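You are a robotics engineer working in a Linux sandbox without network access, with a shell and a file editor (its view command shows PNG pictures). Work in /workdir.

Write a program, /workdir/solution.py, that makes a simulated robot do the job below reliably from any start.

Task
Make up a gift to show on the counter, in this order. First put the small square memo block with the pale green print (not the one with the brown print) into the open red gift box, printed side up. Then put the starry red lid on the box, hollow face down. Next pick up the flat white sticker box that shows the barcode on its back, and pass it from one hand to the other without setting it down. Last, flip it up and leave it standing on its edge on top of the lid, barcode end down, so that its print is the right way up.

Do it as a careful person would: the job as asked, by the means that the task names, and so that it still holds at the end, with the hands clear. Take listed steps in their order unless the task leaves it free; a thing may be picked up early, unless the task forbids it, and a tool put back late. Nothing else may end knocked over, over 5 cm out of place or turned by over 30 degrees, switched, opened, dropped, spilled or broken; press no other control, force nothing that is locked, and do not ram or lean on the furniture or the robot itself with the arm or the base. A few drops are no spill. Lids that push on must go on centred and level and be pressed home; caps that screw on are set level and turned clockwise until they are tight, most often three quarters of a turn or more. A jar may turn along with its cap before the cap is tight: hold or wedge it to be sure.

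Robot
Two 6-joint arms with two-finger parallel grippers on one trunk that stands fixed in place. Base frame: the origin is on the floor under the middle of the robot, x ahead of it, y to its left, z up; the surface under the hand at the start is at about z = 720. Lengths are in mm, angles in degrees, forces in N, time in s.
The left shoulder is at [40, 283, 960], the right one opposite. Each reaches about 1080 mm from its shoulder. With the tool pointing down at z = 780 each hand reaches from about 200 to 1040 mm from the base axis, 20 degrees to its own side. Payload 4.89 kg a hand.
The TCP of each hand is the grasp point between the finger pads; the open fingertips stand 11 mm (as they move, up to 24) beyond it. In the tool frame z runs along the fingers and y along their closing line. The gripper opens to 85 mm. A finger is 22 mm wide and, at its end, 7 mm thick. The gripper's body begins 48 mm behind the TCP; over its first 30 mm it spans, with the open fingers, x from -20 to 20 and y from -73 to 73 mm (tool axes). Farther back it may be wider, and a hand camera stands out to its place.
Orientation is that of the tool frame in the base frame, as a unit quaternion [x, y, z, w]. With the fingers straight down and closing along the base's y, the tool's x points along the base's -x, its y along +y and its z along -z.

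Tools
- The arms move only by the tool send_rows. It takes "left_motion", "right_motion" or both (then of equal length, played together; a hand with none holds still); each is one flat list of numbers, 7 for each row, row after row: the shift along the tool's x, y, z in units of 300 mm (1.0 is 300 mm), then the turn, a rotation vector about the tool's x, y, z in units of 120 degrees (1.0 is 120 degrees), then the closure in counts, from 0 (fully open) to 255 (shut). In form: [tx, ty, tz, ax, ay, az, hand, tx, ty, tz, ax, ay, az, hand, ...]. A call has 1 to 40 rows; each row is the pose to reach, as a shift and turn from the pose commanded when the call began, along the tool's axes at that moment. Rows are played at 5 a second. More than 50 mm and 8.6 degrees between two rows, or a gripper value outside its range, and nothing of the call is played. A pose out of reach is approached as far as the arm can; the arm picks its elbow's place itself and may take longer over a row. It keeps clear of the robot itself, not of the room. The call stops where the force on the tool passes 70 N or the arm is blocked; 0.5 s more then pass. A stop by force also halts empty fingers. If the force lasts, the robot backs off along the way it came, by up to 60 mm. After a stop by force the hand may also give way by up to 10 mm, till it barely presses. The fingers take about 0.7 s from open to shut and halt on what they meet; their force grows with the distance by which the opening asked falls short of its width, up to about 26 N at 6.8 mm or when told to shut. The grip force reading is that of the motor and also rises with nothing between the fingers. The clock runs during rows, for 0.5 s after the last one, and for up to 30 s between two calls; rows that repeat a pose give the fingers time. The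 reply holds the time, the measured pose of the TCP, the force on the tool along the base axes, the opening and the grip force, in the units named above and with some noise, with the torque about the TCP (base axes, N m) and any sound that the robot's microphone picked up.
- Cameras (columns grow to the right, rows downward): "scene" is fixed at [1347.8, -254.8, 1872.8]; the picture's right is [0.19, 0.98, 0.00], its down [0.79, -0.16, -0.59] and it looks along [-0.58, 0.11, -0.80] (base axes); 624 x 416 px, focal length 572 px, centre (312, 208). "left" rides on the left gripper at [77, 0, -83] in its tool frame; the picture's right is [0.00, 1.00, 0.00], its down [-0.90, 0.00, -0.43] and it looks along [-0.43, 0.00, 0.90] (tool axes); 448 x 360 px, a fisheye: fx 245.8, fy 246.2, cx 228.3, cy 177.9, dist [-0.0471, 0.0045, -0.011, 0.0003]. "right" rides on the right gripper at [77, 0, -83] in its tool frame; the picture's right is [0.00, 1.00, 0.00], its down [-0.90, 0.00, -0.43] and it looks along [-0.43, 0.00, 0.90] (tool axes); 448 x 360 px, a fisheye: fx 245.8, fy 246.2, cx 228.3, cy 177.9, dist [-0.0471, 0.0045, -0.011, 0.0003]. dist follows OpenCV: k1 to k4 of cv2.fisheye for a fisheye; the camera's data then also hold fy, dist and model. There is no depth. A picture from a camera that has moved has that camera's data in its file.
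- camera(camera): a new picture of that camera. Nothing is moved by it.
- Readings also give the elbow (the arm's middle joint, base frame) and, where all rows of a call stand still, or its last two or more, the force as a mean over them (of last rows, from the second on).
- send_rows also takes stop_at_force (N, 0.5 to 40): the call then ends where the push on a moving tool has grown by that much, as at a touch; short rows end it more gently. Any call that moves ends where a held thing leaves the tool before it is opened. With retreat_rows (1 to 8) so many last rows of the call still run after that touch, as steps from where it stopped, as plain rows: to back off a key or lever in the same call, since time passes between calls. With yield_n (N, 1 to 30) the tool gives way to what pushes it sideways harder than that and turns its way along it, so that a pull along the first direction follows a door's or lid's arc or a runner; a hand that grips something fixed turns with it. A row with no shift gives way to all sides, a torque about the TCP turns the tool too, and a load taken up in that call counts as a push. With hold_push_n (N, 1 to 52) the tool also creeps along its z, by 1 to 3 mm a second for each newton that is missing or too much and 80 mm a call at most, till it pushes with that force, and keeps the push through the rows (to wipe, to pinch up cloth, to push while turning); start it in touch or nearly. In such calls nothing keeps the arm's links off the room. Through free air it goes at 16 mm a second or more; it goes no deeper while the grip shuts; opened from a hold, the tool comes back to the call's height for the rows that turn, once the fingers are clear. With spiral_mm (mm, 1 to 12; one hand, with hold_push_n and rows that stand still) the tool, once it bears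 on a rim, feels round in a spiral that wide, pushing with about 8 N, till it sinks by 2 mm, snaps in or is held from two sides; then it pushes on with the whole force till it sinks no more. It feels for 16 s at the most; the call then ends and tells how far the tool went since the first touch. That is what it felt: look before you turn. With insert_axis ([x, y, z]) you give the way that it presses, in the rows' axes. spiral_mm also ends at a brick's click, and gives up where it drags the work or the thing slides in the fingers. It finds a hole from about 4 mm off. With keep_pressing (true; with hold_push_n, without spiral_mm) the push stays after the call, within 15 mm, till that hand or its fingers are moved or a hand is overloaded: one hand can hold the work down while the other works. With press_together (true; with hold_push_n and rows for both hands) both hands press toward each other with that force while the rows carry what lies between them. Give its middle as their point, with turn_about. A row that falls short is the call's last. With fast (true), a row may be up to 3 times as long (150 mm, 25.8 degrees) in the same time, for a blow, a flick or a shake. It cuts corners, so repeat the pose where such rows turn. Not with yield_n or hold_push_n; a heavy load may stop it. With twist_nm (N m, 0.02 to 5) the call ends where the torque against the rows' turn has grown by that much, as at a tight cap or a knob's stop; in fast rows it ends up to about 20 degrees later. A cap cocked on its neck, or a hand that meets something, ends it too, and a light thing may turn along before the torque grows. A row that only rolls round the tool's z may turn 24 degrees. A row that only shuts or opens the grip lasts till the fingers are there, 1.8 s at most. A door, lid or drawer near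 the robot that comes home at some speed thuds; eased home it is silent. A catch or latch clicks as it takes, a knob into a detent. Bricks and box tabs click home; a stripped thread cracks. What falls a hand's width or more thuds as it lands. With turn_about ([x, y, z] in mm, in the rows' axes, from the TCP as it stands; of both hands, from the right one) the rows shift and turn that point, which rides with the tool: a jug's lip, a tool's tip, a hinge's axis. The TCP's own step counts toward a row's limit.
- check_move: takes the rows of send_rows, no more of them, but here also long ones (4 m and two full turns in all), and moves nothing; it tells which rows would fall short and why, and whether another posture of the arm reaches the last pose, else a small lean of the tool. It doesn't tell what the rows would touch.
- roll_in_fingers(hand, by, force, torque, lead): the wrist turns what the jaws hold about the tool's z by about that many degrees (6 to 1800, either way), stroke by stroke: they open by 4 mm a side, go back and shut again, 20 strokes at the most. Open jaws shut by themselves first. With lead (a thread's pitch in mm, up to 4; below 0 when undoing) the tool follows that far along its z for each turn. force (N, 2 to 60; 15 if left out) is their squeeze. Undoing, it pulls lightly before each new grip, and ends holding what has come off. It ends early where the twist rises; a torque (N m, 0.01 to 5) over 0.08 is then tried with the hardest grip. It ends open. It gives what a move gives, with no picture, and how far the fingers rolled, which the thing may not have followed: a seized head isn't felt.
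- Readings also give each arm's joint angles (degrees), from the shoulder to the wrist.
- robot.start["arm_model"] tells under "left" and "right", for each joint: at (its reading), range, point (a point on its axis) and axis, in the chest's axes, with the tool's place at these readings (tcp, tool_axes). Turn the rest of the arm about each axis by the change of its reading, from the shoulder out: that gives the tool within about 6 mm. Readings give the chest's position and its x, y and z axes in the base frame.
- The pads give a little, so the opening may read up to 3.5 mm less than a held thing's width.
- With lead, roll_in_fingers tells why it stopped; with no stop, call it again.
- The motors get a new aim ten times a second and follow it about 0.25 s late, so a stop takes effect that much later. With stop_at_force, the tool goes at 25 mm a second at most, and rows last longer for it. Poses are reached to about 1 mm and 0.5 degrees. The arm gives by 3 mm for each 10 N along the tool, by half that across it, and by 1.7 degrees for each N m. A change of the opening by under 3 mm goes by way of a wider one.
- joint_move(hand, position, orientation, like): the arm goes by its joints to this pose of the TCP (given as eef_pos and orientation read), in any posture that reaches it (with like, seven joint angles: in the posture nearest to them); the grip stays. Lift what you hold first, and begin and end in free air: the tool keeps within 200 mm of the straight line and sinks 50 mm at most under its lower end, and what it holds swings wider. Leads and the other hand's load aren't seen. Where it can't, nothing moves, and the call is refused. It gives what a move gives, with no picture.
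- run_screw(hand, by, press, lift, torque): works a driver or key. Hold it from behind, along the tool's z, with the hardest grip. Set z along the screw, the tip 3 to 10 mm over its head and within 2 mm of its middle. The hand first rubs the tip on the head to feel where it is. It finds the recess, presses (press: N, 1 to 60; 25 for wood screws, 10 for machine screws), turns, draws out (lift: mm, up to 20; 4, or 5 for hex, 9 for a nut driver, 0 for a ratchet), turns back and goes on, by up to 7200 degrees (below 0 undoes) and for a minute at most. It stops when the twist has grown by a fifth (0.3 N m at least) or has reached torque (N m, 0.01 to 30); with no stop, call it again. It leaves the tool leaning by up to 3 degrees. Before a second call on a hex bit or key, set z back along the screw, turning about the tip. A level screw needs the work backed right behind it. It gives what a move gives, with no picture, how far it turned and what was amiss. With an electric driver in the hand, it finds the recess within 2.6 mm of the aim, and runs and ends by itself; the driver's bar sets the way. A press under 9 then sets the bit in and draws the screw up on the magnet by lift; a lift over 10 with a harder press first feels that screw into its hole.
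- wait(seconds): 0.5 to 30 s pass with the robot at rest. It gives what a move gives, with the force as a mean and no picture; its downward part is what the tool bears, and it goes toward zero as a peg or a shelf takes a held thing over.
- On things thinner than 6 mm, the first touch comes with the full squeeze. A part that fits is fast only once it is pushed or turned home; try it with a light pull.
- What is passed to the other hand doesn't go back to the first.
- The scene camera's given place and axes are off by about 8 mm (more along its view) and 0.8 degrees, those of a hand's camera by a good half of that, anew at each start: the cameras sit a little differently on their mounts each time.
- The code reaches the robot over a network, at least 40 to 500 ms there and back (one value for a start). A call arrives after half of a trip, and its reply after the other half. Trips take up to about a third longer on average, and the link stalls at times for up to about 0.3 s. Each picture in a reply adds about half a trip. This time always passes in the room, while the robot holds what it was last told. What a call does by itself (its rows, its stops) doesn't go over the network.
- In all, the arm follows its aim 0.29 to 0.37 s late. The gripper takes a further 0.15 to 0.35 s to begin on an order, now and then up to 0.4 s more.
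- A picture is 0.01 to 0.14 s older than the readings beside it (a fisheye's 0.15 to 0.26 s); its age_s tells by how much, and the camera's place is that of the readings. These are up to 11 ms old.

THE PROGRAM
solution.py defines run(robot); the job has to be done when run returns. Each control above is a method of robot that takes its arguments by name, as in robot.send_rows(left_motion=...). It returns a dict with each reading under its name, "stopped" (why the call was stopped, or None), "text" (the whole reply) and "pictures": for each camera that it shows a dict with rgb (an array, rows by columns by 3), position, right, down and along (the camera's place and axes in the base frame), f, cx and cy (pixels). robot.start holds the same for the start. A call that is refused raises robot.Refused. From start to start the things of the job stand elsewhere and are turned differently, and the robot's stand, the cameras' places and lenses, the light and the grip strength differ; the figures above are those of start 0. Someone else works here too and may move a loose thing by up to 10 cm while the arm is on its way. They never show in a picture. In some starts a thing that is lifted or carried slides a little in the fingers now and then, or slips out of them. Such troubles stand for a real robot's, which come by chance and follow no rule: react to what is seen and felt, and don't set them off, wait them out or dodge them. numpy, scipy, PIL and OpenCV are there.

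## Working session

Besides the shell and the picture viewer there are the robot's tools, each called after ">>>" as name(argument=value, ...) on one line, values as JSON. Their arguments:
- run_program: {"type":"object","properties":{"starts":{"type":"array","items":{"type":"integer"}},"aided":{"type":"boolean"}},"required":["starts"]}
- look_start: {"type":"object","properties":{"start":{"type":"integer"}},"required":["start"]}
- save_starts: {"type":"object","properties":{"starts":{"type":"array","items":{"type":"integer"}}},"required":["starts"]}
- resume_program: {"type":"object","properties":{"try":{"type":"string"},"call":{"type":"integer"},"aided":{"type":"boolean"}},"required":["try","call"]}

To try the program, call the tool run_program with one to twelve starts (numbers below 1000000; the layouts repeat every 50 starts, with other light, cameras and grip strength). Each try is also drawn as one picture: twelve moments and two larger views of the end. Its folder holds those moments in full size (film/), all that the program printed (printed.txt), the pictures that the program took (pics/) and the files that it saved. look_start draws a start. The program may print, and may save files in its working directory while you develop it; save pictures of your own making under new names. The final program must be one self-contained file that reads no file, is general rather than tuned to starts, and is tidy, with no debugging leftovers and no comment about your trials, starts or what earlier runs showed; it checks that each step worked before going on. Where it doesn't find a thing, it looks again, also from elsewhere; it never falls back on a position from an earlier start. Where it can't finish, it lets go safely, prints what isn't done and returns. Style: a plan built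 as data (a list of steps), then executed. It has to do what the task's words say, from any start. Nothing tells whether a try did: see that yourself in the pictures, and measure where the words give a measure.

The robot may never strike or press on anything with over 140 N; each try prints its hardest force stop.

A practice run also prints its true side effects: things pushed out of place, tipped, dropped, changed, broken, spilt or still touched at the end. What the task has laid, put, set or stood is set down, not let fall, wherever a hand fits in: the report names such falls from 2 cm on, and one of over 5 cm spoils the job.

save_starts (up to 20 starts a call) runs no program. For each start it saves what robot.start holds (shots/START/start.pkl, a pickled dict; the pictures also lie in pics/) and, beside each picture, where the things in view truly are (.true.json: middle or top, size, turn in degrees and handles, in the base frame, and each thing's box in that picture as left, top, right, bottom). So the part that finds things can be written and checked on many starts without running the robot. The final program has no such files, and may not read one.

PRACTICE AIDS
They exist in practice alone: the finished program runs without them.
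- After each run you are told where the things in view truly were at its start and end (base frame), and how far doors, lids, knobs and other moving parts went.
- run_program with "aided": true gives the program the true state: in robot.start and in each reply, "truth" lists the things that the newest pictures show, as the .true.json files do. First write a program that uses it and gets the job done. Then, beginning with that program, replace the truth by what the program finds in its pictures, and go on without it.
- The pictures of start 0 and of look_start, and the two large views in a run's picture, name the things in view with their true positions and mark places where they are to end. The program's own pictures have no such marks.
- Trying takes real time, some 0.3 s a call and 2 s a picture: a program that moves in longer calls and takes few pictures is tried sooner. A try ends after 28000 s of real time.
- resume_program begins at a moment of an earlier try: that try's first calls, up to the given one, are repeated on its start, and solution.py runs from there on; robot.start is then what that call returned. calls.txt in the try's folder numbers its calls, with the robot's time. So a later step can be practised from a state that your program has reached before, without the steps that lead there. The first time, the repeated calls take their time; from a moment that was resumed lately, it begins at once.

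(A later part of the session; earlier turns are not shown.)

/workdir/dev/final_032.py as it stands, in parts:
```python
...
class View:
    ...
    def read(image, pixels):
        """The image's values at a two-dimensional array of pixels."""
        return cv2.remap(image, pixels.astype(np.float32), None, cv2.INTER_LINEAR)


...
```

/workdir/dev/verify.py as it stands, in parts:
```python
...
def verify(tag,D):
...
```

View /workdir/dev/check_033a.png

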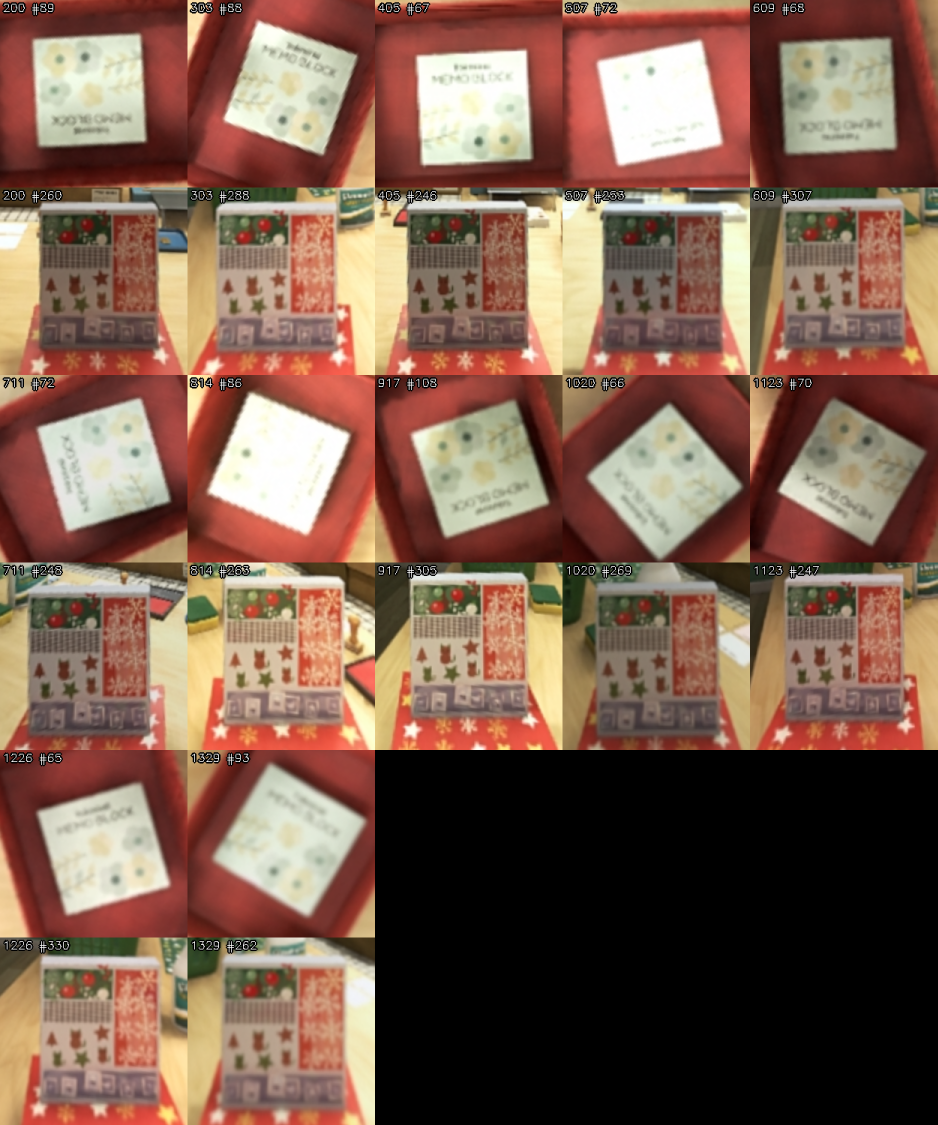

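View /workdir/dev/check_033b.png

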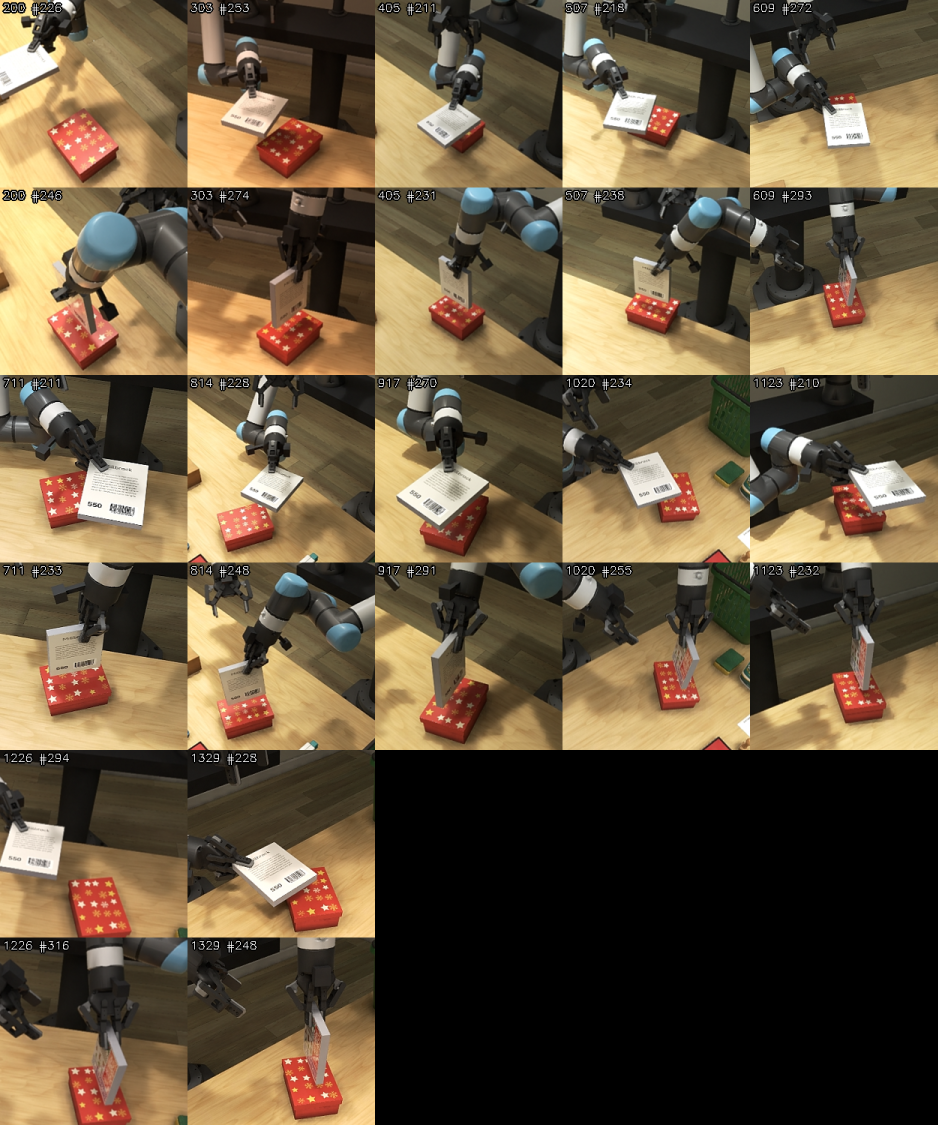

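>>> run_program(starts=[2001,2102,2204,2306,2408,2510,2612,2713,2815,2916,3018,3119])

```text
start 2001: the program ran to its end; ended at 381 s after 230 calls; force stops 0; side effects: none; picture: runs/034_start2001/film.png
truly, at the start (base frame, mm): memo block middle [826.0, -62.0, 731.0], turned -81.0 degrees; red gift box top [878.0, 56.0, 721.0], turned 173.0 degrees; gift box lid middle [682.0, -393.0, 730.0], turned -170.0 degrees; red gift box middle [878.0, 56.0, 750.0], turned 173.0 degrees; winter sticker box middle [641.0, 230.0, 729.0], turned -90.0 degrees; shopping basket right handle middle [731.0, 503.0, 954.0], turned to 90.0 degrees (shut 90.0, open -12.0); spray bottle trigger middle [928.0, 375.0, 945.0], turned to -0.0 degrees (shut 0.0, open 20.0); sponge middle [855.0, 370.0, 736.0]; spray bottle middle [965.0, 375.0, 855.0], turned 0.0 degrees; parcel middle [910.0, -370.0, 755.0], turned -93.0 degrees; shopping basket middle [730.0, 665.0, 835.0], turned -90.0 degrees
truly, at the end (base frame, mm): gift box lid middle [877.0, 55.0, 772.0], turned 173.0 degrees; red gift box middle [879.0, 55.0, 750.0], turned 173.0 degrees; winter sticker box middle [878.0, 58.0, 856.0], turned -7.0 degrees; shopping basket right handle middle [731.0, 503.0, 954.0], turned to 90.0 degrees (shut 90.0, open -12.0); shopping basket middle [730.0, 665.0, 835.0], turned -90.0 degrees
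truly, parts that move: shopping basket right handle turns from 90 (shut) to -12 (open) degrees: 90 at the start, 90 to 90 on the way, 90 at the end; spray bottle trigger turns from 0 (shut) to 20 (open) degrees: -0 at the start, -0 to -0 on the way, -0 at the end; shopping basket left handle turns from 90 (shut) to -12 (open) degrees: 90 at the start, 90 to 90 on the way, 90 at the end; sealer arm turns from -18 (shut) to 0 (open) degrees: -18 at the start, -18 to -18 on the way, -18 at the end
The gift is made up.

start 2102: the program ran to its end; ended at 453 s after 255 calls; force stops 0; side effects: none; picture: runs/034_start2102/film.png
truly, at the start (base frame, mm): memo block middle [735.0, 53.0, 731.0], turned 124.0 degrees; red gift box top [887.0, 171.0, 721.0], turned -121.0 degrees; gift box lid middle [749.0, -109.0, 730.0], turned -105.0 degrees; red gift box middle [887.0, 171.0, 750.0], turned -121.0 degrees; winter sticker box middle [691.0, 280.0, 729.0], turned -90.0 degrees; shopping basket right handle middle [781.0, 553.0, 954.0], turned to 90.0 degrees (shut 90.0, open -12.0); spray bottle trigger middle [978.0, 425.0, 945.0], turned to -0.0 degrees (shut 0.0, open 20.0); sponge middle [905.0, 420.0, 736.0]; shopping basket middle [780.0, 715.0, 835.0], turned -90.0 degrees; spray bottle middle [1015.0, 425.0, 855.0], turned 0.0 degrees
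truly, at the end (base frame, mm): gift box lid middle [861.0, 145.0, 772.0], turned -121.0 degrees; red gift box middle [861.0, 145.0, 750.0], turned -121.0 degrees; winter sticker box middle [862.0, 148.0, 856.0], turned 59.0 degrees; shopping basket right handle middle [781.0, 553.0, 954.0], turned to 90.0 degrees (shut 90.0, open -12.0)
truly, parts that move: shopping basket right handle turns from 90 (shut) to -12 (open) degrees: 90 at the start, 90 to 90 on the way, 90 at the end; spray bottle trigger turns from 0 (shut) to 20 (open) degrees: -0 at the start, -0 to -0 on the way, -0 at the end; shopping basket left handle turns from 90 (shut) to -12 (open) degrees: 90 at the start, 90 to 90 on the way, 90 at the end
put the memo block into the gift box: the left hand missed the memo block
The gift is made up.

start 2204: the program ran to its end; ended at 506 s after 247 calls; force stops 0; side effects: none; picture: runs/034_start2204/film.png
truly, at the start (base frame, mm): memo block middle [768.0, 105.0, 731.0], turned -70.0 degrees; red gift box top [709.0, -132.0, 721.0], turned -65.0 degrees; gift box lid middle [700.0, -442.0, 730.0], turned 74.0 degrees; red gift box middle [709.0, -132.0, 750.0], turned -65.0 degrees; winter sticker box middle [641.0, 230.0, 729.0], turned -90.0 degrees; shopping basket right handle middle [731.0, 503.0, 954.0], turned to 90.0 degrees (shut 90.0, open -12.0); spray bottle trigger middle [928.0, 375.0, 945.0], turned to -0.0 degrees (shut 0.0, open 20.0); sponge middle [855.0, 370.0, 736.0]; spray bottle middle [965.0, 375.0, 855.0], turned 0.0 degrees; parcel middle [910.0, -370.0, 755.0], turned -93.0 degrees; shopping basket middle [730.0, 665.0, 835.0], turned -90.0 degrees
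truly, at the end (base frame, mm): gift box lid middle [708.0, -133.0, 772.0], turned 116.0 degrees; red gift box middle [710.0, -133.0, 750.0], turned -65.0 degrees; winter sticker box middle [712.0, -133.0, 856.0], turned -64.0 degrees; shopping basket right handle middle [731.0, 503.0, 954.0], turned to 90.0 degrees (shut 90.0, open -12.0); shopping basket middle [730.0, 665.0, 835.0], turned -90.0 degrees
truly, parts that move: shopping basket right handle turns from 90 (shut) to -12 (open) degrees: 90 at the start, 90 to 90 on the way, 90 at the end; spray bottle trigger turns from 0 (shut) to 20 (open) degrees: -0 at the start, -0 to -0 on the way, -0 at the end; shopping basket left handle turns from 90 (shut) to -12 (open) degrees: 90 at the start, 90 to 90 on the way, 90 at the end
pick up the sticker box: the sticker box is not where it was
The gift is made up.

start 2306: the program ran to its end; ended at 440 s after 234 calls; force stops 0; side effects: none; picture: runs/034_start2306/film.png
truly, at the start (base frame, mm): memo block middle [789.0, 192.0, 731.0], turned -28.0 degrees; red gift box top [637.0, 111.0, 721.0], turned 94.0 degrees; gift box lid middle [651.0, -222.0, 730.0], turned -105.0 degrees; red gift box middle [637.0, 111.0, 750.0], turned 94.0 degrees; winter sticker box middle [591.0, 280.0, 729.0], turned -90.0 degrees; shopping basket right handle middle [681.0, 553.0, 954.0], turned to 90.0 degrees (shut 90.0, open -12.0); spray bottle trigger middle [878.0, 425.0, 945.0], turned to -0.0 degrees (shut 0.0, open 20.0); sponge middle [805.0, 420.0, 736.0]; spray bottle middle [915.0, 425.0, 855.0], turned 0.0 degrees; parcel middle [860.0, -320.0, 755.0], turned -93.0 degrees; shopping basket middle [680.0, 715.0, 835.0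], turned -90.0 degrees
truly, at the end (base frame, mm): gift box lid middle [636.0, 111.0, 772.0], turned -86.0 degrees; red gift box middle [637.0, 111.0, 750.0], turned 95.0 degrees; winter sticker box middle [639.0, 110.0, 856.0], turned 94.0 degrees; shopping basket right handle middle [681.0, 553.0, 954.0], turned to 90.0 degrees (shut 90.0, open -12.0); shopping basket middle [680.0, 715.0, 835.0], turned -90.0 degrees
truly, parts that move: shopping basket right handle turns from 90 (shut) to -12 (open) degrees: 90 at the start, 90 to 90 on the way, 90 at the end; spray bottle trigger turns from 0 (shut) to 20 (open) degrees: -0 at the start, -0 to -0 on the way, -0 at the end; shopping basket left handle turns from 90 (shut) to -12 (open) degrees: 90 at the start, 90 to 90 on the way, 90 at the end
put the memo block into the gift box: a hand met something on its way
The gift is made up.

start 2408: the program ran to its end; ended at 353 s after 222 calls; force stops 0; side effects: none; picture: runs/034_start2408/film.png
truly, at the start (base frame, mm): memo block middle [946.0, -33.0, 731.0], turned 100.0 degrees; red gift box top [734.0, -105.0, 721.0], turned -86.0 degrees; gift box lid middle [658.0, -421.0, 730.0], turned -61.0 degrees; red gift box middle [734.0, -105.0, 750.0], turned -86.0 degrees; winter sticker box middle [641.0, 280.0, 729.0], turned -90.0 degrees; shopping basket right handle middle [731.0, 553.0, 954.0], turned to 90.0 degrees (shut 90.0, open -12.0); spray bottle trigger middle [928.0, 425.0, 945.0], turned to -0.0 degrees (shut 0.0, open 20.0); sponge middle [855.0, 420.0, 736.0]; parcel middle [910.0, -320.0, 755.0], turned -93.0 degrees; marker pen middle [882.0, -475.0, 729.0], turned -15.0 degrees; spray bottle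 middle [965.0, 425.0, 855.0], turned 0.0 degrees
truly, at the end (base frame, mm): gift box lid middle [734.0, -105.0, 772.0], turned -86.0 degrees; red gift box middle [734.0, -105.0, 750.0], turned -86.0 degrees; winter sticker box middle [736.0, -105.0, 856.0], turned -86.0 degrees; shopping basket right handle middle [731.0, 553.0, 954.0], turned to 90.0 degrees (shut 90.0, open -12.0)
truly, parts that move: shopping basket right handle turns from 90 (shut) to -12 (open) degrees: 90 at the start, 90 to 90 on the way, 90 at the end; spray bottle trigger turns from 0 (shut) to 20 (open) degrees: -0 at the start, -0 to -0 on the way, -0 at the end; shopping basket left handle turns from 90 (shut) to -12 (open) degrees: 90 at the start, 90 to 90 on the way, 90 at the end; sealer time dial turns from -60 (shut) to 60 (open) degrees: -60 at the start, -60 to -60 on the way, -60 at the end; sealer arm turns from -18 (shut) to 0 (open) degrees: -18 at the start, -18 to -18 on the way, -18 at the end
The gift is made up.

start 2510: the program ran to its end; ended at 606 s after 348 calls; force stops 0; side effects: none; picture: runs/034_start2510/film.png
truly, at the start (base frame, mm): memo block middle [808.0, -116.0, 731.0], turned 117.0 degrees; red gift box top [912.0, 80.0, 721.0], turned 48.0 degrees; gift box lid middle [754.0, -421.0, 730.0], turned 126.0 degrees; red gift box middle [912.0, 80.0, 750.0], turned 48.0 degrees; winter sticker box middle [691.0, 180.0, 729.0], turned -90.0 degrees; shopping basket right handle middle [781.0, 453.0, 954.0], turned to 90.0 degrees (shut 90.0, open -12.0); parcel middle [960.0, -420.0, 755.0], turned -93.0 degrees; spray bottle trigger middle [978.0, 325.0, 945.0], turned to -0.0 degrees (shut 0.0, open 20.0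)
truly, at the end (base frame, mm): gift box lid middle [887.0, 56.0, 772.0], turned -132.0 degrees; red gift box middle [887.0, 54.0, 750.0], turned 48.0 degrees; winter sticker box middle [888.0, 54.0, 856.0], turned 34.0 degrees; shopping basket right handle middle [781.0, 453.0, 954.0], turned to 90.0 degrees (shut 90.0, open -12.0)
truly, parts that move: shopping basket right handle turns from 90 (shut) to -12 (open) degrees: 90 at the start, 90 to 90 on the way, 90 at the end; spray bottle trigger turns from 0 (shut) to 20 (open) degrees: -0 at the start, -0 to -0 on the way, -0 at the end; shopping basket left handle turns from 90 (shut) to -12 (open) degrees: 90 at the start, 90 to 90 on the way, 90 at the end
pick up the sticker box: the sticker box is not where it was
The gift is made up.

start 2612: the program ran to its end; ended at 433 s after 223 calls; force stops 0; side effects: none; picture: runs/034_start2612/film.png
truly, at the start (base frame, mm): memo block middle [868.0, -123.0, 731.0], turned -14.0 degrees; red gift box top [889.0, 42.0, 721.0], turned -9.0 degrees; gift box lid middle [685.0, -294.0, 730.0], turned 41.0 degrees; red gift box middle [889.0, 42.0, 750.0], turned -9.0 degrees; winter sticker box middle [641.0, 230.0, 729.0], turned -90.0 degrees; shopping basket right handle middle [731.0, 503.0, 954.0], turned to 90.0 degrees (shut 90.0, open -12.0); parcel middle [910.0, -370.0, 755.0], turned -93.0 degrees; marker pen middle [882.0, -525.0, 729.0], turned -15.0 degrees
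truly, at the end (base frame, mm): gift box lid middle [888.0, 41.0, 772.0], turned -8.0 degrees; red gift box middle [890.0, 42.0, 750.0], turned -8.0 degrees; winter sticker box middle [888.0, 43.0, 856.0], turned -8.0 degrees; shopping basket right handle middle [731.0, 503.0, 954.0], turned to 90.0 degrees (shut 90.0, open -12.0); shopping basket middle [730.0, 665.0, 835.0], turned -90.0 degrees
truly, parts that move: shopping basket right handle turns from 90 (shut) to -12 (open) degrees: 90 at the start, 90 to 90 on the way, 90 at the end; spray bottle trigger turns from 0 (shut) to 20 (open) degrees: -0 at the start, -0 to -0 on the way, -0 at the end; shopping basket left handle turns from 90 (shut) to -12 (open) degrees: 90 at the start, 90 to 90 on the way, 90 at the end; sealer arm turns from -18 (shut) to 0 (open) degrees: -18 at the start, -18 to -18 on the way, -18 at the end
The gift is made up.

start 2713: the program ran to its end; ended at 484 s after 268 calls; force stops 0; side effects: none; picture: runs/034_start2713/film.png
truly, at the start (base frame, mm): memo block middle [961.0, -5.0, 731.0], turned -47.0 degrees; red gift box top [789.0, 90.0, 721.0], turned -94.0 degrees; gift box lid middle [841.0, -170.0, 730.0], turned 106.0 degrees; red gift box middle [789.0, 90.0, 750.0], turned -94.0 degrees; winter sticker box middle [641.0, 180.0, 729.0], turned -90.0 degrees; shopping basket right handle middle [731.0, 453.0, 954.0], turned to 90.0 degrees (shut 90.0, open -12.0); spray bottle trigger middle [928.0, 325.0, 945.0], turned to -0.0 degrees (shut 0.0, open 20.0); sponge middle [855.0, 320.0, 736.0]; shopping basket middle [730.0, 615.0, 835.0], turned -90.0 degrees; spray bottle middle [965.0, 325.0, 855.0], turned 0.0 degrees
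truly, at the end (base frame, mm): gift box lid middle [761.0, 67.0, 772.0], turned 66.0 degrees; red gift box middle [763.0, 66.0, 750.0], turned -115.0 degrees; winter sticker box middle [764.0, 66.0, 856.0], turned -116.0 degrees; shopping basket right handle middle [731.0, 453.0, 954.0], turned to 90.0 degrees (shut 90.0, open -12.0); shopping basket middle [730.0, 615.0, 835.0], turned -90.0 degrees
truly, parts that move: shopping basket right handle turns from 90 (shut) to -12 (open) degrees: 90 at the start, 90 to 90 on the way, 90 at the end; spray bottle trigger turns from 0 (shut) to 20 (open) degrees: -0 at the start, -0 to -0 on the way, -0 at the end; shopping basket left handle turns from 90 (shut) to -12 (open) degrees: 90 at the start, 90 to 90 on the way, 90 at the end; sealer arm turns from -18 (shut) to 0 (open) degrees: -18 at the start, -18 to -18 on the way, -18 at the end
The gift is made up.

start 2815: the program ran to its end; ended at 599 s after 334 calls; force stops 0; side effects: none; picture: runs/034_start2815/film.png
truly, at the start (base frame, mm): memo block middle [705.0, -114.0, 731.0], turned 1.0 degrees; red gift box top [821.0, 106.0, 721.0], turned 74.0 degrees; gift box lid middle [613.0, -397.0, 730.0], turned 2.0 degrees; red gift box middle [821.0, 106.0, 750.0], turned 74.0 degrees; winter sticker box middle [591.0, 230.0, 729.0], turned -90.0 degrees; shopping basket right handle middle [681.0, 503.0, 954.0], turned to 90.0 degrees (shut 90.0, open -12.0); spray bottle trigger middle [878.0, 375.0, 945.0], turned to -0.0 degrees (shut 0.0, open 20.0); parcel middle [860.0, -370.0, 755.0], turned -93.0 degrees; sponge middle [805.0, 370.0, 736.0]; marker pen middle [832.0, -525.0, 729.0], turned -15.0 degrees;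 spray bottle middle [915.0, 375.0, 855.0], turned 0.0 degrees; pen pot middle [950.0, -528.0, 769.0], turned -90.0 degrees; shopping basket middle [680.0, 665.0, 835.0], turned -90.0 degrees
truly, at the end (base frame, mm): gift box lid middle [792.0, 83.0, 772.0], turned 55.0 degrees; red gift box middle [793.0, 82.0, 750.0], turned 55.0 degrees; winter sticker box middle [792.0, 84.0, 856.0], turned -125.0 degrees; shopping basket right handle middle [681.0, 503.0, 954.0], turned to 90.0 degrees (shut 90.0, open -12.0); shopping basket middle [680.0, 665.0, 835.0], turned -90.0 degrees
truly, parts that move: shopping basket right handle turns from 90 (shut) to -12 (open) degrees: 90 at the start, 90 to 90 on the way, 90 at the end; spray bottle trigger turns from 0 (shut) to 20 (open) degrees: -0 at the start, -0 to -0 on the way, -0 at the end; shopping basket left handle turns from 90 (shut) to -12 (open) degrees: 90 at the start, 90 to 90 on the way, 90 at the end
put the memo block into the gift box: stopped in row 8 (left hand): the held thing left the tool; the commanded pose is now the measured one
put the lid on the gift box: a hand met something on its way
The gift is made up.

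start 2916: the program ran to its end; ended at 514 s after 252 calls; force stops 0; side effects: none; picture: runs/034_start2916/film.png
truly, at the start (base frame, mm): memo block middle [874.0, -83.0, 731.0], turned 36.0 degrees; red gift box top [696.0, 10.0, 721.0], turned -88.0 degrees; gift box lid middle [606.0, -468.0, 730.0], turned 55.0 degrees; red gift box middle [696.0, 10.0, 750.0], turned -88.0 degrees; winter sticker box middle [591.0, 180.0, 729.0], turned -90.0 degrees; spray bottle trigger middle [878.0, 325.0, 945.0], turned to -0.0 degrees (shut 0.0, open 20.0); shopping basket right handle middle [681.0, 453.0, 954.0], turned to 90.0 degrees (shut 90.0, open -12.0); sponge middle [805.0, 320.0, 736.0]; spray bottle middle [915.0, 325.0, 855.0], turned 0.0 degrees; parcel middle [860.0, -420.0, 755.0], turned -93.0 degrees; marker pen middle [832.0, -575.0, 729.0], turned -15.0 degrees; shopping basket middle [680.0, 615.0, 835.0], turned -90.0 degrees; stamp card middle [1015.0, 205.0, 720.0], turned -90.0 degrees; gift card middle [1015.0, 300.0, 720.0], turned -90.0 degrees; pen pot middle [950.0, -578.0, 769.0], turned -90.0 degrees; rubber stamp middle [1050.0, 115.0, 752.0], turned -75.0 degrees
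truly, at the end (base frame, mm): gift box lid middle [695.0, 7.0, 772.0], turned 92.0 degrees; red gift box middle [696.0, 7.0, 750.0], turned -88.0 degrees; winter sticker box middle [696.0, 7.0, 856.0], turned 92.0 degrees; shopping basket right handle middle [681.0, 453.0, 954.0], turned to 90.0 degrees (shut 90.0, open -12.0); shopping basket middle [680.0, 615.0, 835.0], turned -90.0 degrees; shopping basket left handle middle [681.0, 777.0, 954.0], turned to 90.0 degrees (shut 90.0, open -12.0)
truly, parts that move: spray bottle trigger turns from 0 (shut) to 20 (open) degrees: -0 at the start, -0 to -0 on the way, -0 at the end; shopping basket right handle turns from 90 (shut) to -12 (open) degrees: 90 at the start, 90 to 90 on the way, 90 at the end; shopping basket left handle turns from 90 (shut) to -12 (open) degrees: 90 at the start, 90 to 90 on the way, 90 at the end
put the memo block into the gift box: stopped in row 13 (right hand): the held thing left the tool; the commanded pose is now the measured one
The gift is made up.

start 3018: the program ran to its end; ended at 418 s after 246 calls; force stops 0; side effects: none; picture: runs/034_start3018/film.png
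truly, at the start (base frame, mm): memo block middle [826.0, -241.0, 731.0], turned -106.0 degrees; red gift box top [778.0, -42.0, 721.0], turned -49.0 degrees; gift box lid middle [702.0, -423.0, 730.0], turned 134.0 degrees; red gift box middle [778.0, -42.0, 750.0], turned -49.0 degrees; winter sticker box middle [691.0, 230.0, 729.0], turned -90.0 degrees; shopping basket right handle middle [781.0, 503.0, 954.0], turned to 90.0 degrees (shut 90.0, open -12.0); spray bottle trigger middle [978.0, 375.0, 945.0], turned to -0.0 degrees (shut 0.0, open 20.0); sponge middle [905.0, 370.0, 736.0]; parcel middle [960.0, -370.0, 755.0], turned -93.0 degrees; spray bottle middle [1015.0, 375.0, 855.0], turned 0.0 degrees; marker pen middle [932.0, -525.0, 729.0], turned -15.0 degrees
truly, at the end (base frame, mm): gift box lid middle [778.0, -43.0, 772.0], turned 131.0 degrees; red gift box middle [779.0, -43.0, 750.0], turned -49.0 degrees; winter sticker box middle [778.0, -43.0, 856.0], turned -48.0 degrees; shopping basket right handle middle [781.0, 503.0, 954.0], turned to 90.0 degrees (shut 90.0, open -12.0)
truly, parts that move: shopping basket right handle turns from 90 (shut) to -12 (open) degrees: 90 at the start, 90 to 90 on the way, 90 at the end; spray bottle trigger turns from 0 (shut) to 20 (open) degrees: -0 at the start, -0 to -0 on the way, -0 at the end; shopping basket left handle turns from 90 (shut) to -12 (open) degrees: 90 at the start, 90 to 90 on the way, 90 at the end
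The gift is made up.

start 3119: the program ran to its end; ended at 512 s after 276 calls; force stops 0; side effects: none; picture: runs/034_start3119/film.png
truly, at the start (base frame, mm): memo block middle [755.0, -92.0, 731.0], turned -85.0 degrees; red gift box top [832.0, 63.0, 721.0], turned -31.0 degrees; gift box lid middle [676.0, -404.0, 730.0], turned 106.0 degrees; red gift box middle [832.0, 63.0, 750.0], turned -31.0 degrees; winter sticker box middle [591.0, 180.0, 729.0], turned -90.0 degrees; spray bottle trigger middle [878.0, 325.0, 945.0], turned to -0.0 degrees (shut 0.0, open 20.0); shopping basket right handle middle [681.0, 453.0, 954.0], turned to 90.0 degrees (shut 90.0, open -12.0); sponge middle [805.0, 320.0, 736.0]; spray bottle middle [915.0, 325.0, 855.0], turned 0.0 degrees
truly, at the end (base frame, mm): red gift box top [832.0, 64.0, 721.0], turned -30.0 degrees; gift box lid middle [832.0, 65.0, 772.0], turned 150.0 degrees; red gift box middle [832.0, 64.0, 750.0], turned -30.0 degrees; winter sticker box middle [834.0, 66.0, 856.0], turned -16.0 degrees; shopping basket right handle middle [681.0, 453.0, 954.0], turned to 90.0 degrees (shut 90.0, open -12.0); shopping basket middle [680.0, 615.0, 835.0], turned -90.0 degrees; shopping basket left handle middle [681.0, 777.0, 954.0], turned to 90.0 degrees (shut 90.0, open -12.0)
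truly, parts that move: spray bottle trigger turns from 0 (shut) to 20 (open) degrees: -0 at the start, -0 to -0 on the way, -0 at the end; shopping basket right handle turns from 90 (shut) to -12 (open) degrees: 90 at the start, 90 to 90 on the way, 90 at the end; shopping basket left handle turns from 90 (shut) to -12 (open) degrees: 90 at the start, 90 to 90 on the way, 90 at the end; embossing lever turns from -30 (shut) to 0 (open) degrees: -30 at the start, -30 to -30 on the way, -30 at the end; sealer arm turns from -18 (shut) to 0 (open) degrees: -18 at the start, -18 to -18 on the way, -18 at the end
put the lid on the gift box: the lid is not where it was
The gift is made up.
```

```bash
cd /workdir; export OMP_NUM_THREADS=1 OPENBLAS_NUM_THREADS=1
python - <<'EOF'
exec(open('/workdir/dev/verify.py').read())
verify('034',{2001:((878,56),(878,58),-7),2102:((887,171),(862,148),59),2204:((709,-132),(712,-133),-64),2306:((637,111),(639,110),94),2408:((734,-105),(736,-105),-86),2510:((912,80),(888,54),34),2612:((889,42),(888,43),-8),2713:((789,90),(764,66),-116),2815:((821,106),(792,84),-125),2916:((696,10),(696,7),92),3018:((778,-42),(778,-43),-48),3119:((832,63),(834,66),-16)})
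for k in 'ab':
    f=f'/workdir/dev/check_034{k}.png';cv2.imwrite(f,cv2.resize(cv2.imread(f),None,fx=.75,fy=.75,interpolation=cv2.INTER_AREA))
EOF
```

```text
(no output)
```

View /workdir/dev/check_034a.png

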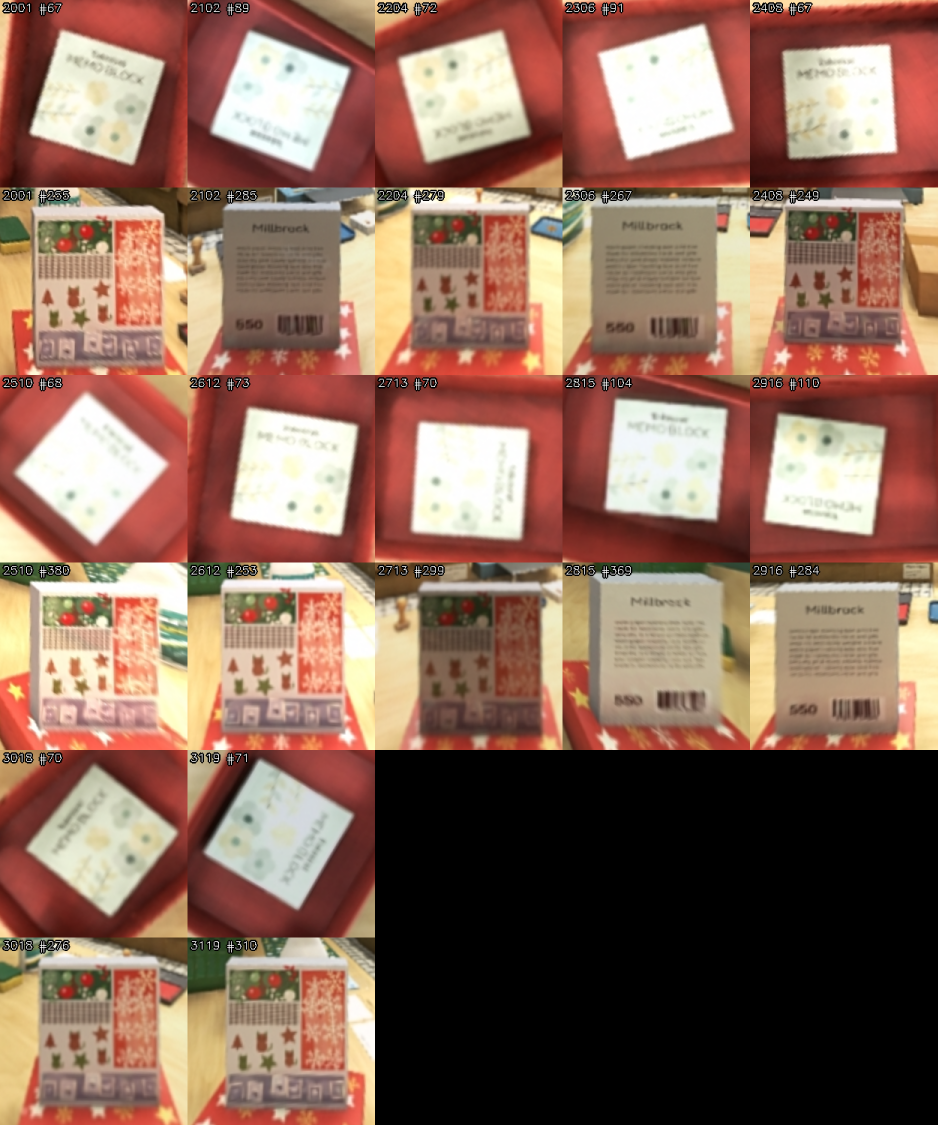

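View /workdir/dev/check_034b.png

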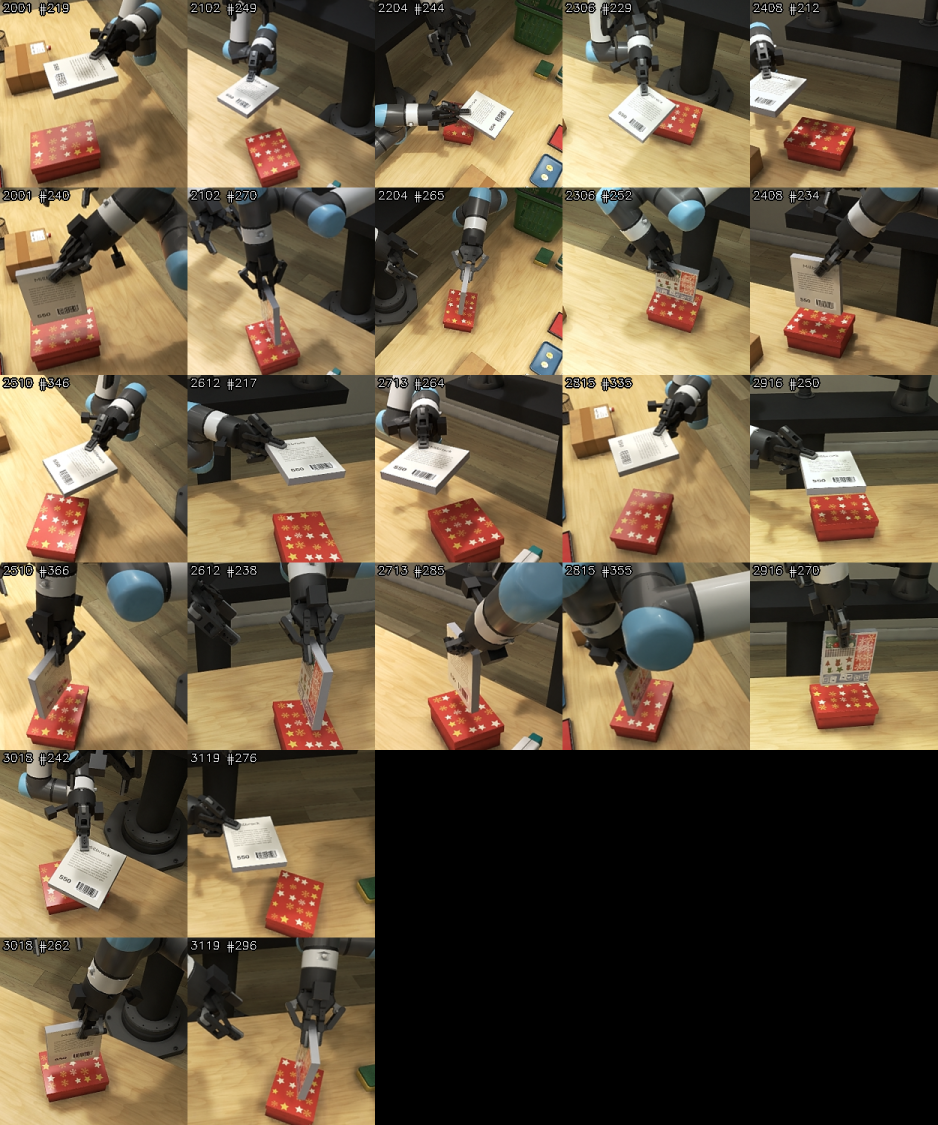

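>>> run_program(starts=[4021,4122,4224,4325,4427,4528,4632,4733])

```text
start 4021: the program ran to its end; ended at 497 s after 275 calls; force stops 0; side effects: none; picture: runs/035_start4021/film.png
truly, at the start (base frame, mm): memo block middle [922.0, -42.0, 731.0], turned 46.0 degrees; red gift box top [804.0, 153.0, 721.0], turned 0.0 degrees; gift box lid middle [707.0, -352.0, 730.0], turned 47.0 degrees; red gift box middle [804.0, 153.0, 750.0], turned 0.0 degrees; winter sticker box middle [641.0, 230.0, 729.0], turned -90.0 degrees; shopping basket right handle middle [731.0, 503.0, 954.0], turned to 90.0 degrees (shut 90.0, open -12.0); spray bottle trigger middle [928.0, 375.0, 945.0], turned to -0.0 degrees (shut 0.0, open 20.0); sponge middle [855.0, 370.0, 736.0]; parcel middle [910.0, -370.0, 755.0], turned -93.0 degrees; spray bottle middle [965.0, 375.0, 855.0], turned 0.0 degrees
truly, at the end (base frame, mm): gift box lid middle [801.0, 116.0, 772.0], turned 21.0 degrees; red gift box middle [802.0, 115.0, 750.0], turned 21.0 degrees; winter sticker box middle [801.0, 115.0, 856.0], turned 21.0 degrees; shopping basket right handle middle [731.0, 503.0, 954.0], turned to 90.0 degrees (shut 90.0, open -12.0); shopping basket middle [730.0, 665.0, 835.0], turned -90.0 degrees
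truly, parts that move: shopping basket right handle turns from 90 (shut) to -12 (open) degrees: 90 at the start, 90 to 90 on the way, 90 at the end; spray bottle trigger turns from 0 (shut) to 20 (open) degrees: -0 at the start, -0 to -0 on the way, -0 at the end; shopping basket left handle turns from 90 (shut) to -12 (open) degrees: 90 at the start, 90 to 90 on the way, 90 at the end; sealer arm turns from -18 (shut) to 0 (open) degrees: -18 at the start, -18 to -18 on the way, -18 at the end
The gift is made up.

start 4122: the program ran to its end; ended at 399 s after 248 calls; force stops 0; side effects: none; picture: runs/035_start4122/film.png
truly, at the start (base frame, mm): memo block middle [833.0, 108.0, 731.0], turned 64.0 degrees; red gift box top [668.0, -65.0, 721.0], turned -1.0 degrees; gift box lid middle [692.0, -423.0, 730.0], turned 137.0 degrees; red gift box middle [668.0, -65.0, 750.0], turned -1.0 degrees; winter sticker box middle [641.0, 230.0, 729.0], turned -90.0 degrees; shopping basket right handle middle [731.0, 503.0, 954.0], turned to 90.0 degrees (shut 90.0, open -12.0); parcel middle [910.0, -370.0, 755.0], turned -93.0 degrees
truly, at the end (base frame, mm): gift box lid middle [666.0, -66.0, 772.0], turned 180.0 degrees; red gift box middle [667.0, -65.0, 750.0], turned 0.0 degrees; winter sticker box middle [667.0, -64.0, 856.0], turned 0.0 degrees; shopping basket right handle middle [731.0, 503.0, 954.0], turned to 90.0 degrees (shut 90.0, open -12.0); shopping basket middle [730.0, 665.0, 835.0], turned -90.0 degrees
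truly, parts that move: shopping basket right handle turns from 90 (shut) to -12 (open) degrees: 90 at the start, 90 to 90 on the way, 90 at the end; spray bottle trigger turns from 0 (shut) to 20 (open) degrees: -0 at the start, -0 to -0 on the way, -0 at the end; shopping basket left handle turns from 90 (shut) to -12 (open) degrees: 90 at the start, 90 to 90 on the way, 90 at the end
The gift is made up.

start 4224: the program ran to its end; ended at 501 s after 240 calls; force stops 0; side effects: none; picture: runs/035_start4224/film.png
truly, at the start (base frame, mm): memo block middle [901.0, -171.0, 731.0], turned 58.0 degrees; red gift box top [783.0, 38.0, 721.0], turned 144.0 degrees; gift box lid middle [619.0, -192.0, 730.0], turned -26.0 degrees; red gift box middle [783.0, 38.0, 750.0], turned 144.0 degrees; winter sticker box middle [591.0, 180.0, 729.0], turned -90.0 degrees; parcel middle [860.0, -420.0, 755.0], turned -93.0 degrees; shopping basket right handle middle [681.0, 453.0, 954.0], turned to 90.0 degrees (shut 90.0, open -12.0); spray bottle trigger middle [878.0, 325.0, 945.0], turned to -0.0 degrees (shut 0.0, open 20.0); marker pen middle [832.0, -575.0, 729.0], turned -15.0 degrees; sponge middle [805.0, 320.0, 736.0]; pen pot middle [950.0, -578.0, 769.0], turned -90.0 degrees; spray bottle middle [915.0, 325.0, 855.0], turned 0.0 degrees; empty tape core middle [1020.0, -450.0, 730.0], turned -90.0 degrees; memo block middle [1028.0, -280.0, 731.0], turned -86.0 degrees
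truly, at the end (base frame, mm): red gift box top [756.0, 66.0, 721.0], turned 124.0 degrees; gift box lid middle [754.0, 66.0, 772.0], turned -56.0 degrees; red gift box middle [756.0, 66.0, 750.0], turned 124.0 degrees; winter sticker box middle [755.0, 67.0, 856.0], turned -55.0 degrees; shopping basket right handle middle [681.0, 453.0, 954.0], turned to 90.0 degrees (shut 90.0, open -12.0); shopping basket middle [680.0, 615.0, 835.0], turned -90.0 degrees; shopping basket left handle middle [681.0, 777.0, 954.0], turned to 90.0 degrees (shut 90.0, open -12.0)
truly, parts that move: shopping basket right handle turns from 90 (shut) to -12 (open) degrees: 90 at the start, 90 to 90 on the way, 90 at the end; spray bottle trigger turns from 0 (shut) to 20 (open) degrees: -0 at the start, -0 to -0 on the way, -0 at the end; shopping basket left handle turns from 90 (shut) to -12 (open) degrees: 90 at the start, 90 to 90 on the way, 90 at the end; sealer arm turns from -18 (shut) to 0 (open) degrees: -18 at the start, -18 to -18 on the way, -18 at the end; sealer time dial turns from -60 (shut) to 60 (open) degrees: -60 at the start, -60 to -60 on the way, -60 at the end
The gift is made up.

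start 4325: the program ran to its end; ended at 398 s after 217 calls; force stops 0; side effects: none; picture: runs/035_start4325/film.png
truly, at the start (base frame, mm): memo block middle [865.0, -92.0, 731.0], turned -86.0 degrees; red gift box top [629.0, 95.0, 721.0], turned -137.0 degrees; gift box lid middle [593.0, -154.0, 730.0], turned -111.0 degrees; red gift box middle [629.0, 95.0, 750.0], turned -137.0 degrees; winter sticker box middle [591.0, 280.0, 729.0], turned -90.0 degrees; shopping basket right handle middle [681.0, 553.0, 954.0], turned to 90.0 degrees (shut 90.0, open -12.0); spray bottle trigger middle [878.0, 425.0, 945.0], turned to -0.0 degrees (shut 0.0, open 20.0); sponge middle [805.0, 420.0, 736.0]; parcel middle [860.0, -320.0, 755.0], turned -93.0 degrees; spray bottle middle [915.0, 425.0, 855.0], turned 0.0 degrees
truly, at the end (base frame, mm): gift box lid middle [628.0, 93.0, 772.0], turned -137.0 degrees; red gift box middle [629.0, 94.0, 750.0], turned -137.0 degrees; winter sticker box middle [627.0, 95.0, 856.0], turned 44.0 degrees; shopping basket right handle middle [681.0, 553.0, 954.0], turned to 90.0 degrees (shut 90.0, open -12.0); shopping basket middle [680.0, 715.0, 835.0], turned -90.0 degrees
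truly, parts that move: shopping basket right handle turns from 90 (shut) to -12 (open) degrees: 90 at the start, 90 to 90 on the way, 90 at the end; spray bottle trigger turns from 0 (shut) to 20 (open) degrees: -0 at the start, -0 to -0 on the way, -0 at the end; shopping basket left handle turns from 90 (shut) to -12 (open) degrees: 90 at the start, 90 to 90 on the way, 90 at the end; sealer arm turns from -18 (shut) to 0 (open) degrees: -18 at the start, -18 to -18 on the way, -18 at the end; sealer time dial turns from -60 (shut) to 60 (open) degrees: -60 at the start, -60 to -60 on the way, -60 at the end
The gift is made up.

start 4427: the program ran to its end; ended at 388 s after 243 calls; force stops 0; side effects: none; picture: runs/035_start4427/film.png
truly, at the start (base frame, mm): memo block middle [816.0, 20.0, 731.0], turned -164.0 degrees; red gift box top [633.0, -62.0, 721.0], turned 165.0 degrees; gift box lid middle [820.0, -135.0, 730.0], turned -109.0 degrees; red gift box middle [633.0, -62.0, 750.0], turned 165.0 degrees; winter sticker box middle [591.0, 230.0, 729.0], turned -90.0 degrees; shopping basket right handle middle [681.0, 503.0, 954.0], turned to 90.0 degrees (shut 90.0, open -12.0); parcel middle [860.0, -370.0, 755.0], turned -93.0 degrees; spray bottle trigger middle [878.0, 375.0, 945.0], turned to -0.0 degrees (shut 0.0, open 20.0); marker pen middle [832.0, -525.0, 729.0], turned -15.0 degrees; sponge middle [805.0, 370.0, 736.0]; pen pot middle [950.0, -528.0, 769.0], turned -90.0 degrees; memo block middle [1028.0, -230.0, 731.0], turned -86.0 degrees; empty tape core middle [1020.0, -400.0, 730.0], turned -90.0 degrees
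truly, at the end (base frame, mm): gift box lid middle [608.0, -35.0, 772.0], turned -176.0 degrees; red gift box middle [608.0, -34.0, 750.0], turned -176.0 degrees; winter sticker box middle [609.0, -30.0, 856.0], turned 4.0 degrees; shopping basket right handle middle [681.0, 503.0, 954.0], turned to 90.0 degrees (shut 90.0, open -12.0); shopping basket middle [680.0, 665.0, 835.0], turned -90.0 degrees
truly, parts that move: shopping basket right handle turns from 90 (shut) to -12 (open) degrees: 90 at the start, 90 to 90 on the way, 90 at the end; spray bottle trigger turns from 0 (shut) to 20 (open) degrees: -0 at the start, -0 to -0 on the way, -0 at the end; shopping basket left handle turns from 90 (shut) to -12 (open) degrees: 90 at the start, 90 to 90 on the way, 90 at the end; embossing lever turns from -30 (shut) to 0 (open) degrees: -30 at the start, -30 to -30 on the way, -30 at the end
The gift is made up.

start 4528: the program ran to its end; ended at 440 s after 244 calls; force stops 0; side effects: none; picture: runs/035_start4528/film.png
truly, at the start (base frame, mm): memo block middle [972.0, -139.0, 731.0], turned 49.0 degrees; red gift box top [765.0, -57.0, 721.0], turned 9.0 degrees; gift box lid middle [689.0, -423.0, 730.0], turned -55.0 degrees; red gift box middle [765.0, -57.0, 750.0], turned 9.0 degrees; winter sticker box middle [641.0, 230.0, 729.0], turned -90.0 degrees; shopping basket right handle middle [731.0, 503.0, 954.0], turned to 90.0 degrees (shut 90.0, open -12.0); spray bottle trigger middle [928.0, 375.0, 945.0], turned to -0.0 degrees (shut 0.0, open 20.0); sponge middle [855.0, 370.0, 736.0]; spray bottle middle [965.0, 375.0, 855.0], turned 0.0 degrees; parcel middle [910.0, -370.0, 755.0], turned -93.0 degrees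; marker pen middle [882.0, -525.0, 729.0], turned -15.0 degrees
truly, at the end (base frame, mm): red gift box top [739.0, -89.0, 721.0], turned 29.0 degrees; gift box lid middle [738.0, -90.0, 772.0], turned -150.0 degrees; red gift box middle [739.0, -89.0, 750.0], turned 29.0 degrees; winter sticker box middle [738.0, -90.0, 856.0], turned 30.0 degrees; shopping basket right handle middle [731.0, 503.0, 954.0], turned to 90.0 degrees (shut 90.0, open -12.0); shopping basket middle [730.0, 665.0, 835.0], turned -90.0 degrees
truly, parts that move: shopping basket right handle turns from 90 (shut) to -12 (open) degrees: 90 at the start, 90 to 90 on the way, 90 at the end; spray bottle trigger turns from 0 (shut) to 20 (open) degrees: -0 at the start, -0 to -0 on the way, -0 at the end; shopping basket left handle turns from 90 (shut) to -12 (open) degrees: 90 at the start, 90 to 90 on the way, 90 at the end; sealer arm turns from -18 (shut) to 0 (open) degrees: -18 at the start, -18 to -18 on the way, -18 at the end; sealer time dial turns from -60 (shut) to 60 (open) degrees: -60 at the start, -60 to -60 on the way, -60 at the end; embossing lever turns from -30 (shut) to 0 (open) degrees: -30 at the start, -30 to -30 on the way, -30 at the end
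The gift is made up.

start 4632: the program ran to its end; ended at 366 s after 220 calls; force stops 0; side effects: none; picture: runs/035_start4632/film.png
truly, at the start (base frame, mm): memo block middle [958.0, 93.0, 731.0], turned 44.0 degrees; red gift box top [852.0, -50.0, 721.0], turned -5.0 degrees; gift box lid middle [677.0, -328.0, 730.0], turned -164.0 degrees; red gift box middle [852.0, -50.0, 750.0], turned -5.0 degrees; winter sticker box middle [641.0, 230.0, 729.0], turned -90.0 degrees; parcel middle [910.0, -370.0, 755.0], turned -93.0 degrees; marker pen middle [882.0, -525.0, 729.0], turned -15.0 degrees; shopping basket right handle middle [731.0, 503.0, 954.0], turned to 90.0 degrees (shut 90.0, open -12.0); pen pot middle [1000.0, -528.0, 769.0], turned -90.0 degrees; empty tape core middle [1070.0, -400.0, 730.0], turned -90.0 degrees; sponge middle [855.0, 370.0, 736.0]; memo block middle [1078.0, -230.0, 731.0], turned -86.0 degrees
truly, at the end (base frame, mm): gift box lid middle [852.0, -51.0, 772.0], turned 175.0 degrees; red gift box middle [852.0, -51.0, 750.0], turned -5.0 degrees; winter sticker box middle [852.0, -49.0, 856.0], turned -5.0 degrees; shopping basket right handle middle [731.0, 503.0, 954.0], turned to 90.0 degrees (shut 90.0, open -12.0); shopping basket middle [730.0, 665.0, 835.0], turned -90.0 degrees
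truly, parts that move: shopping basket right handle turns from 90 (shut) to -12 (open) degrees: 90 at the start, 90 to 90 on the way, 90 at the end; spray bottle trigger turns from 0 (shut) to 20 (open) degrees: -0 at the start, -0 to -0 on the way, -0 at the end; shopping basket left handle turns from 90 (shut) to -12 (open) degrees: 90 at the start, 90 to 90 on the way, 90 at the end; sealer arm turns from -18 (shut) to 0 (open) degrees: -18 at the start, -18 to -18 on the way, -18 at the end
The gift is made up.

start 4733: the program ran to its end; ended at 348 s after 224 calls; force stops 0; side effects: none; picture: runs/035_start4733/film.png
truly, at the start (base frame, mm): memo block middle [719.0, -217.0, 731.0], turned 68.0 degrees; red gift box top [654.0, -22.0, 721.0], turned -28.0 degrees; gift box lid middle [645.0, -402.0, 730.0], turned -102.0 degrees; red gift box middle [654.0, -22.0, 750.0], turned -28.0 degrees; winter sticker box middle [641.0, 230.0, 729.0], turned -90.0 degrees; shopping basket right handle middle [731.0, 503.0, 954.0], turned to 90.0 degrees (shut 90.0, open -12.0); spray bottle trigger middle [928.0, 375.0, 945.0], turned to -0.0 degrees (shut 0.0, open 20.0); sponge middle [855.0, 370.0, 736.0]; parcel middle [910.0, -370.0, 755.0], turned -93.0 degrees; spray bottle middle [965.0, 375.0, 855.0], turned 0.0 degrees
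truly, at the end (base frame, mm): gift box lid middle [653.0, -22.0, 772.0], turned -28.0 degrees; red gift box middle [654.0, -22.0, 750.0], turned -28.0 degrees; winter sticker box middle [653.0, -20.0, 856.0], turned -28.0 degrees; shopping basket right handle middle [731.0, 503.0, 954.0], turned to 90.0 degrees (shut 90.0, open -12.0); shopping basket middle [730.0, 665.0, 835.0], turned -90.0 degrees
truly, parts that move: shopping basket right handle turns from 90 (shut) to -12 (open) degrees: 90 at the start, 90 to 90 on the way, 90 at the end; spray bottle trigger turns from 0 (shut) to 20 (open) degrees: -0 at the start, -0 to -0 on the way, -0 at the end; shopping basket left handle turns from 90 (shut) to -12 (open) degrees: 90 at the start, 90 to 90 on the way, 90 at the end
The gift is made up.
```

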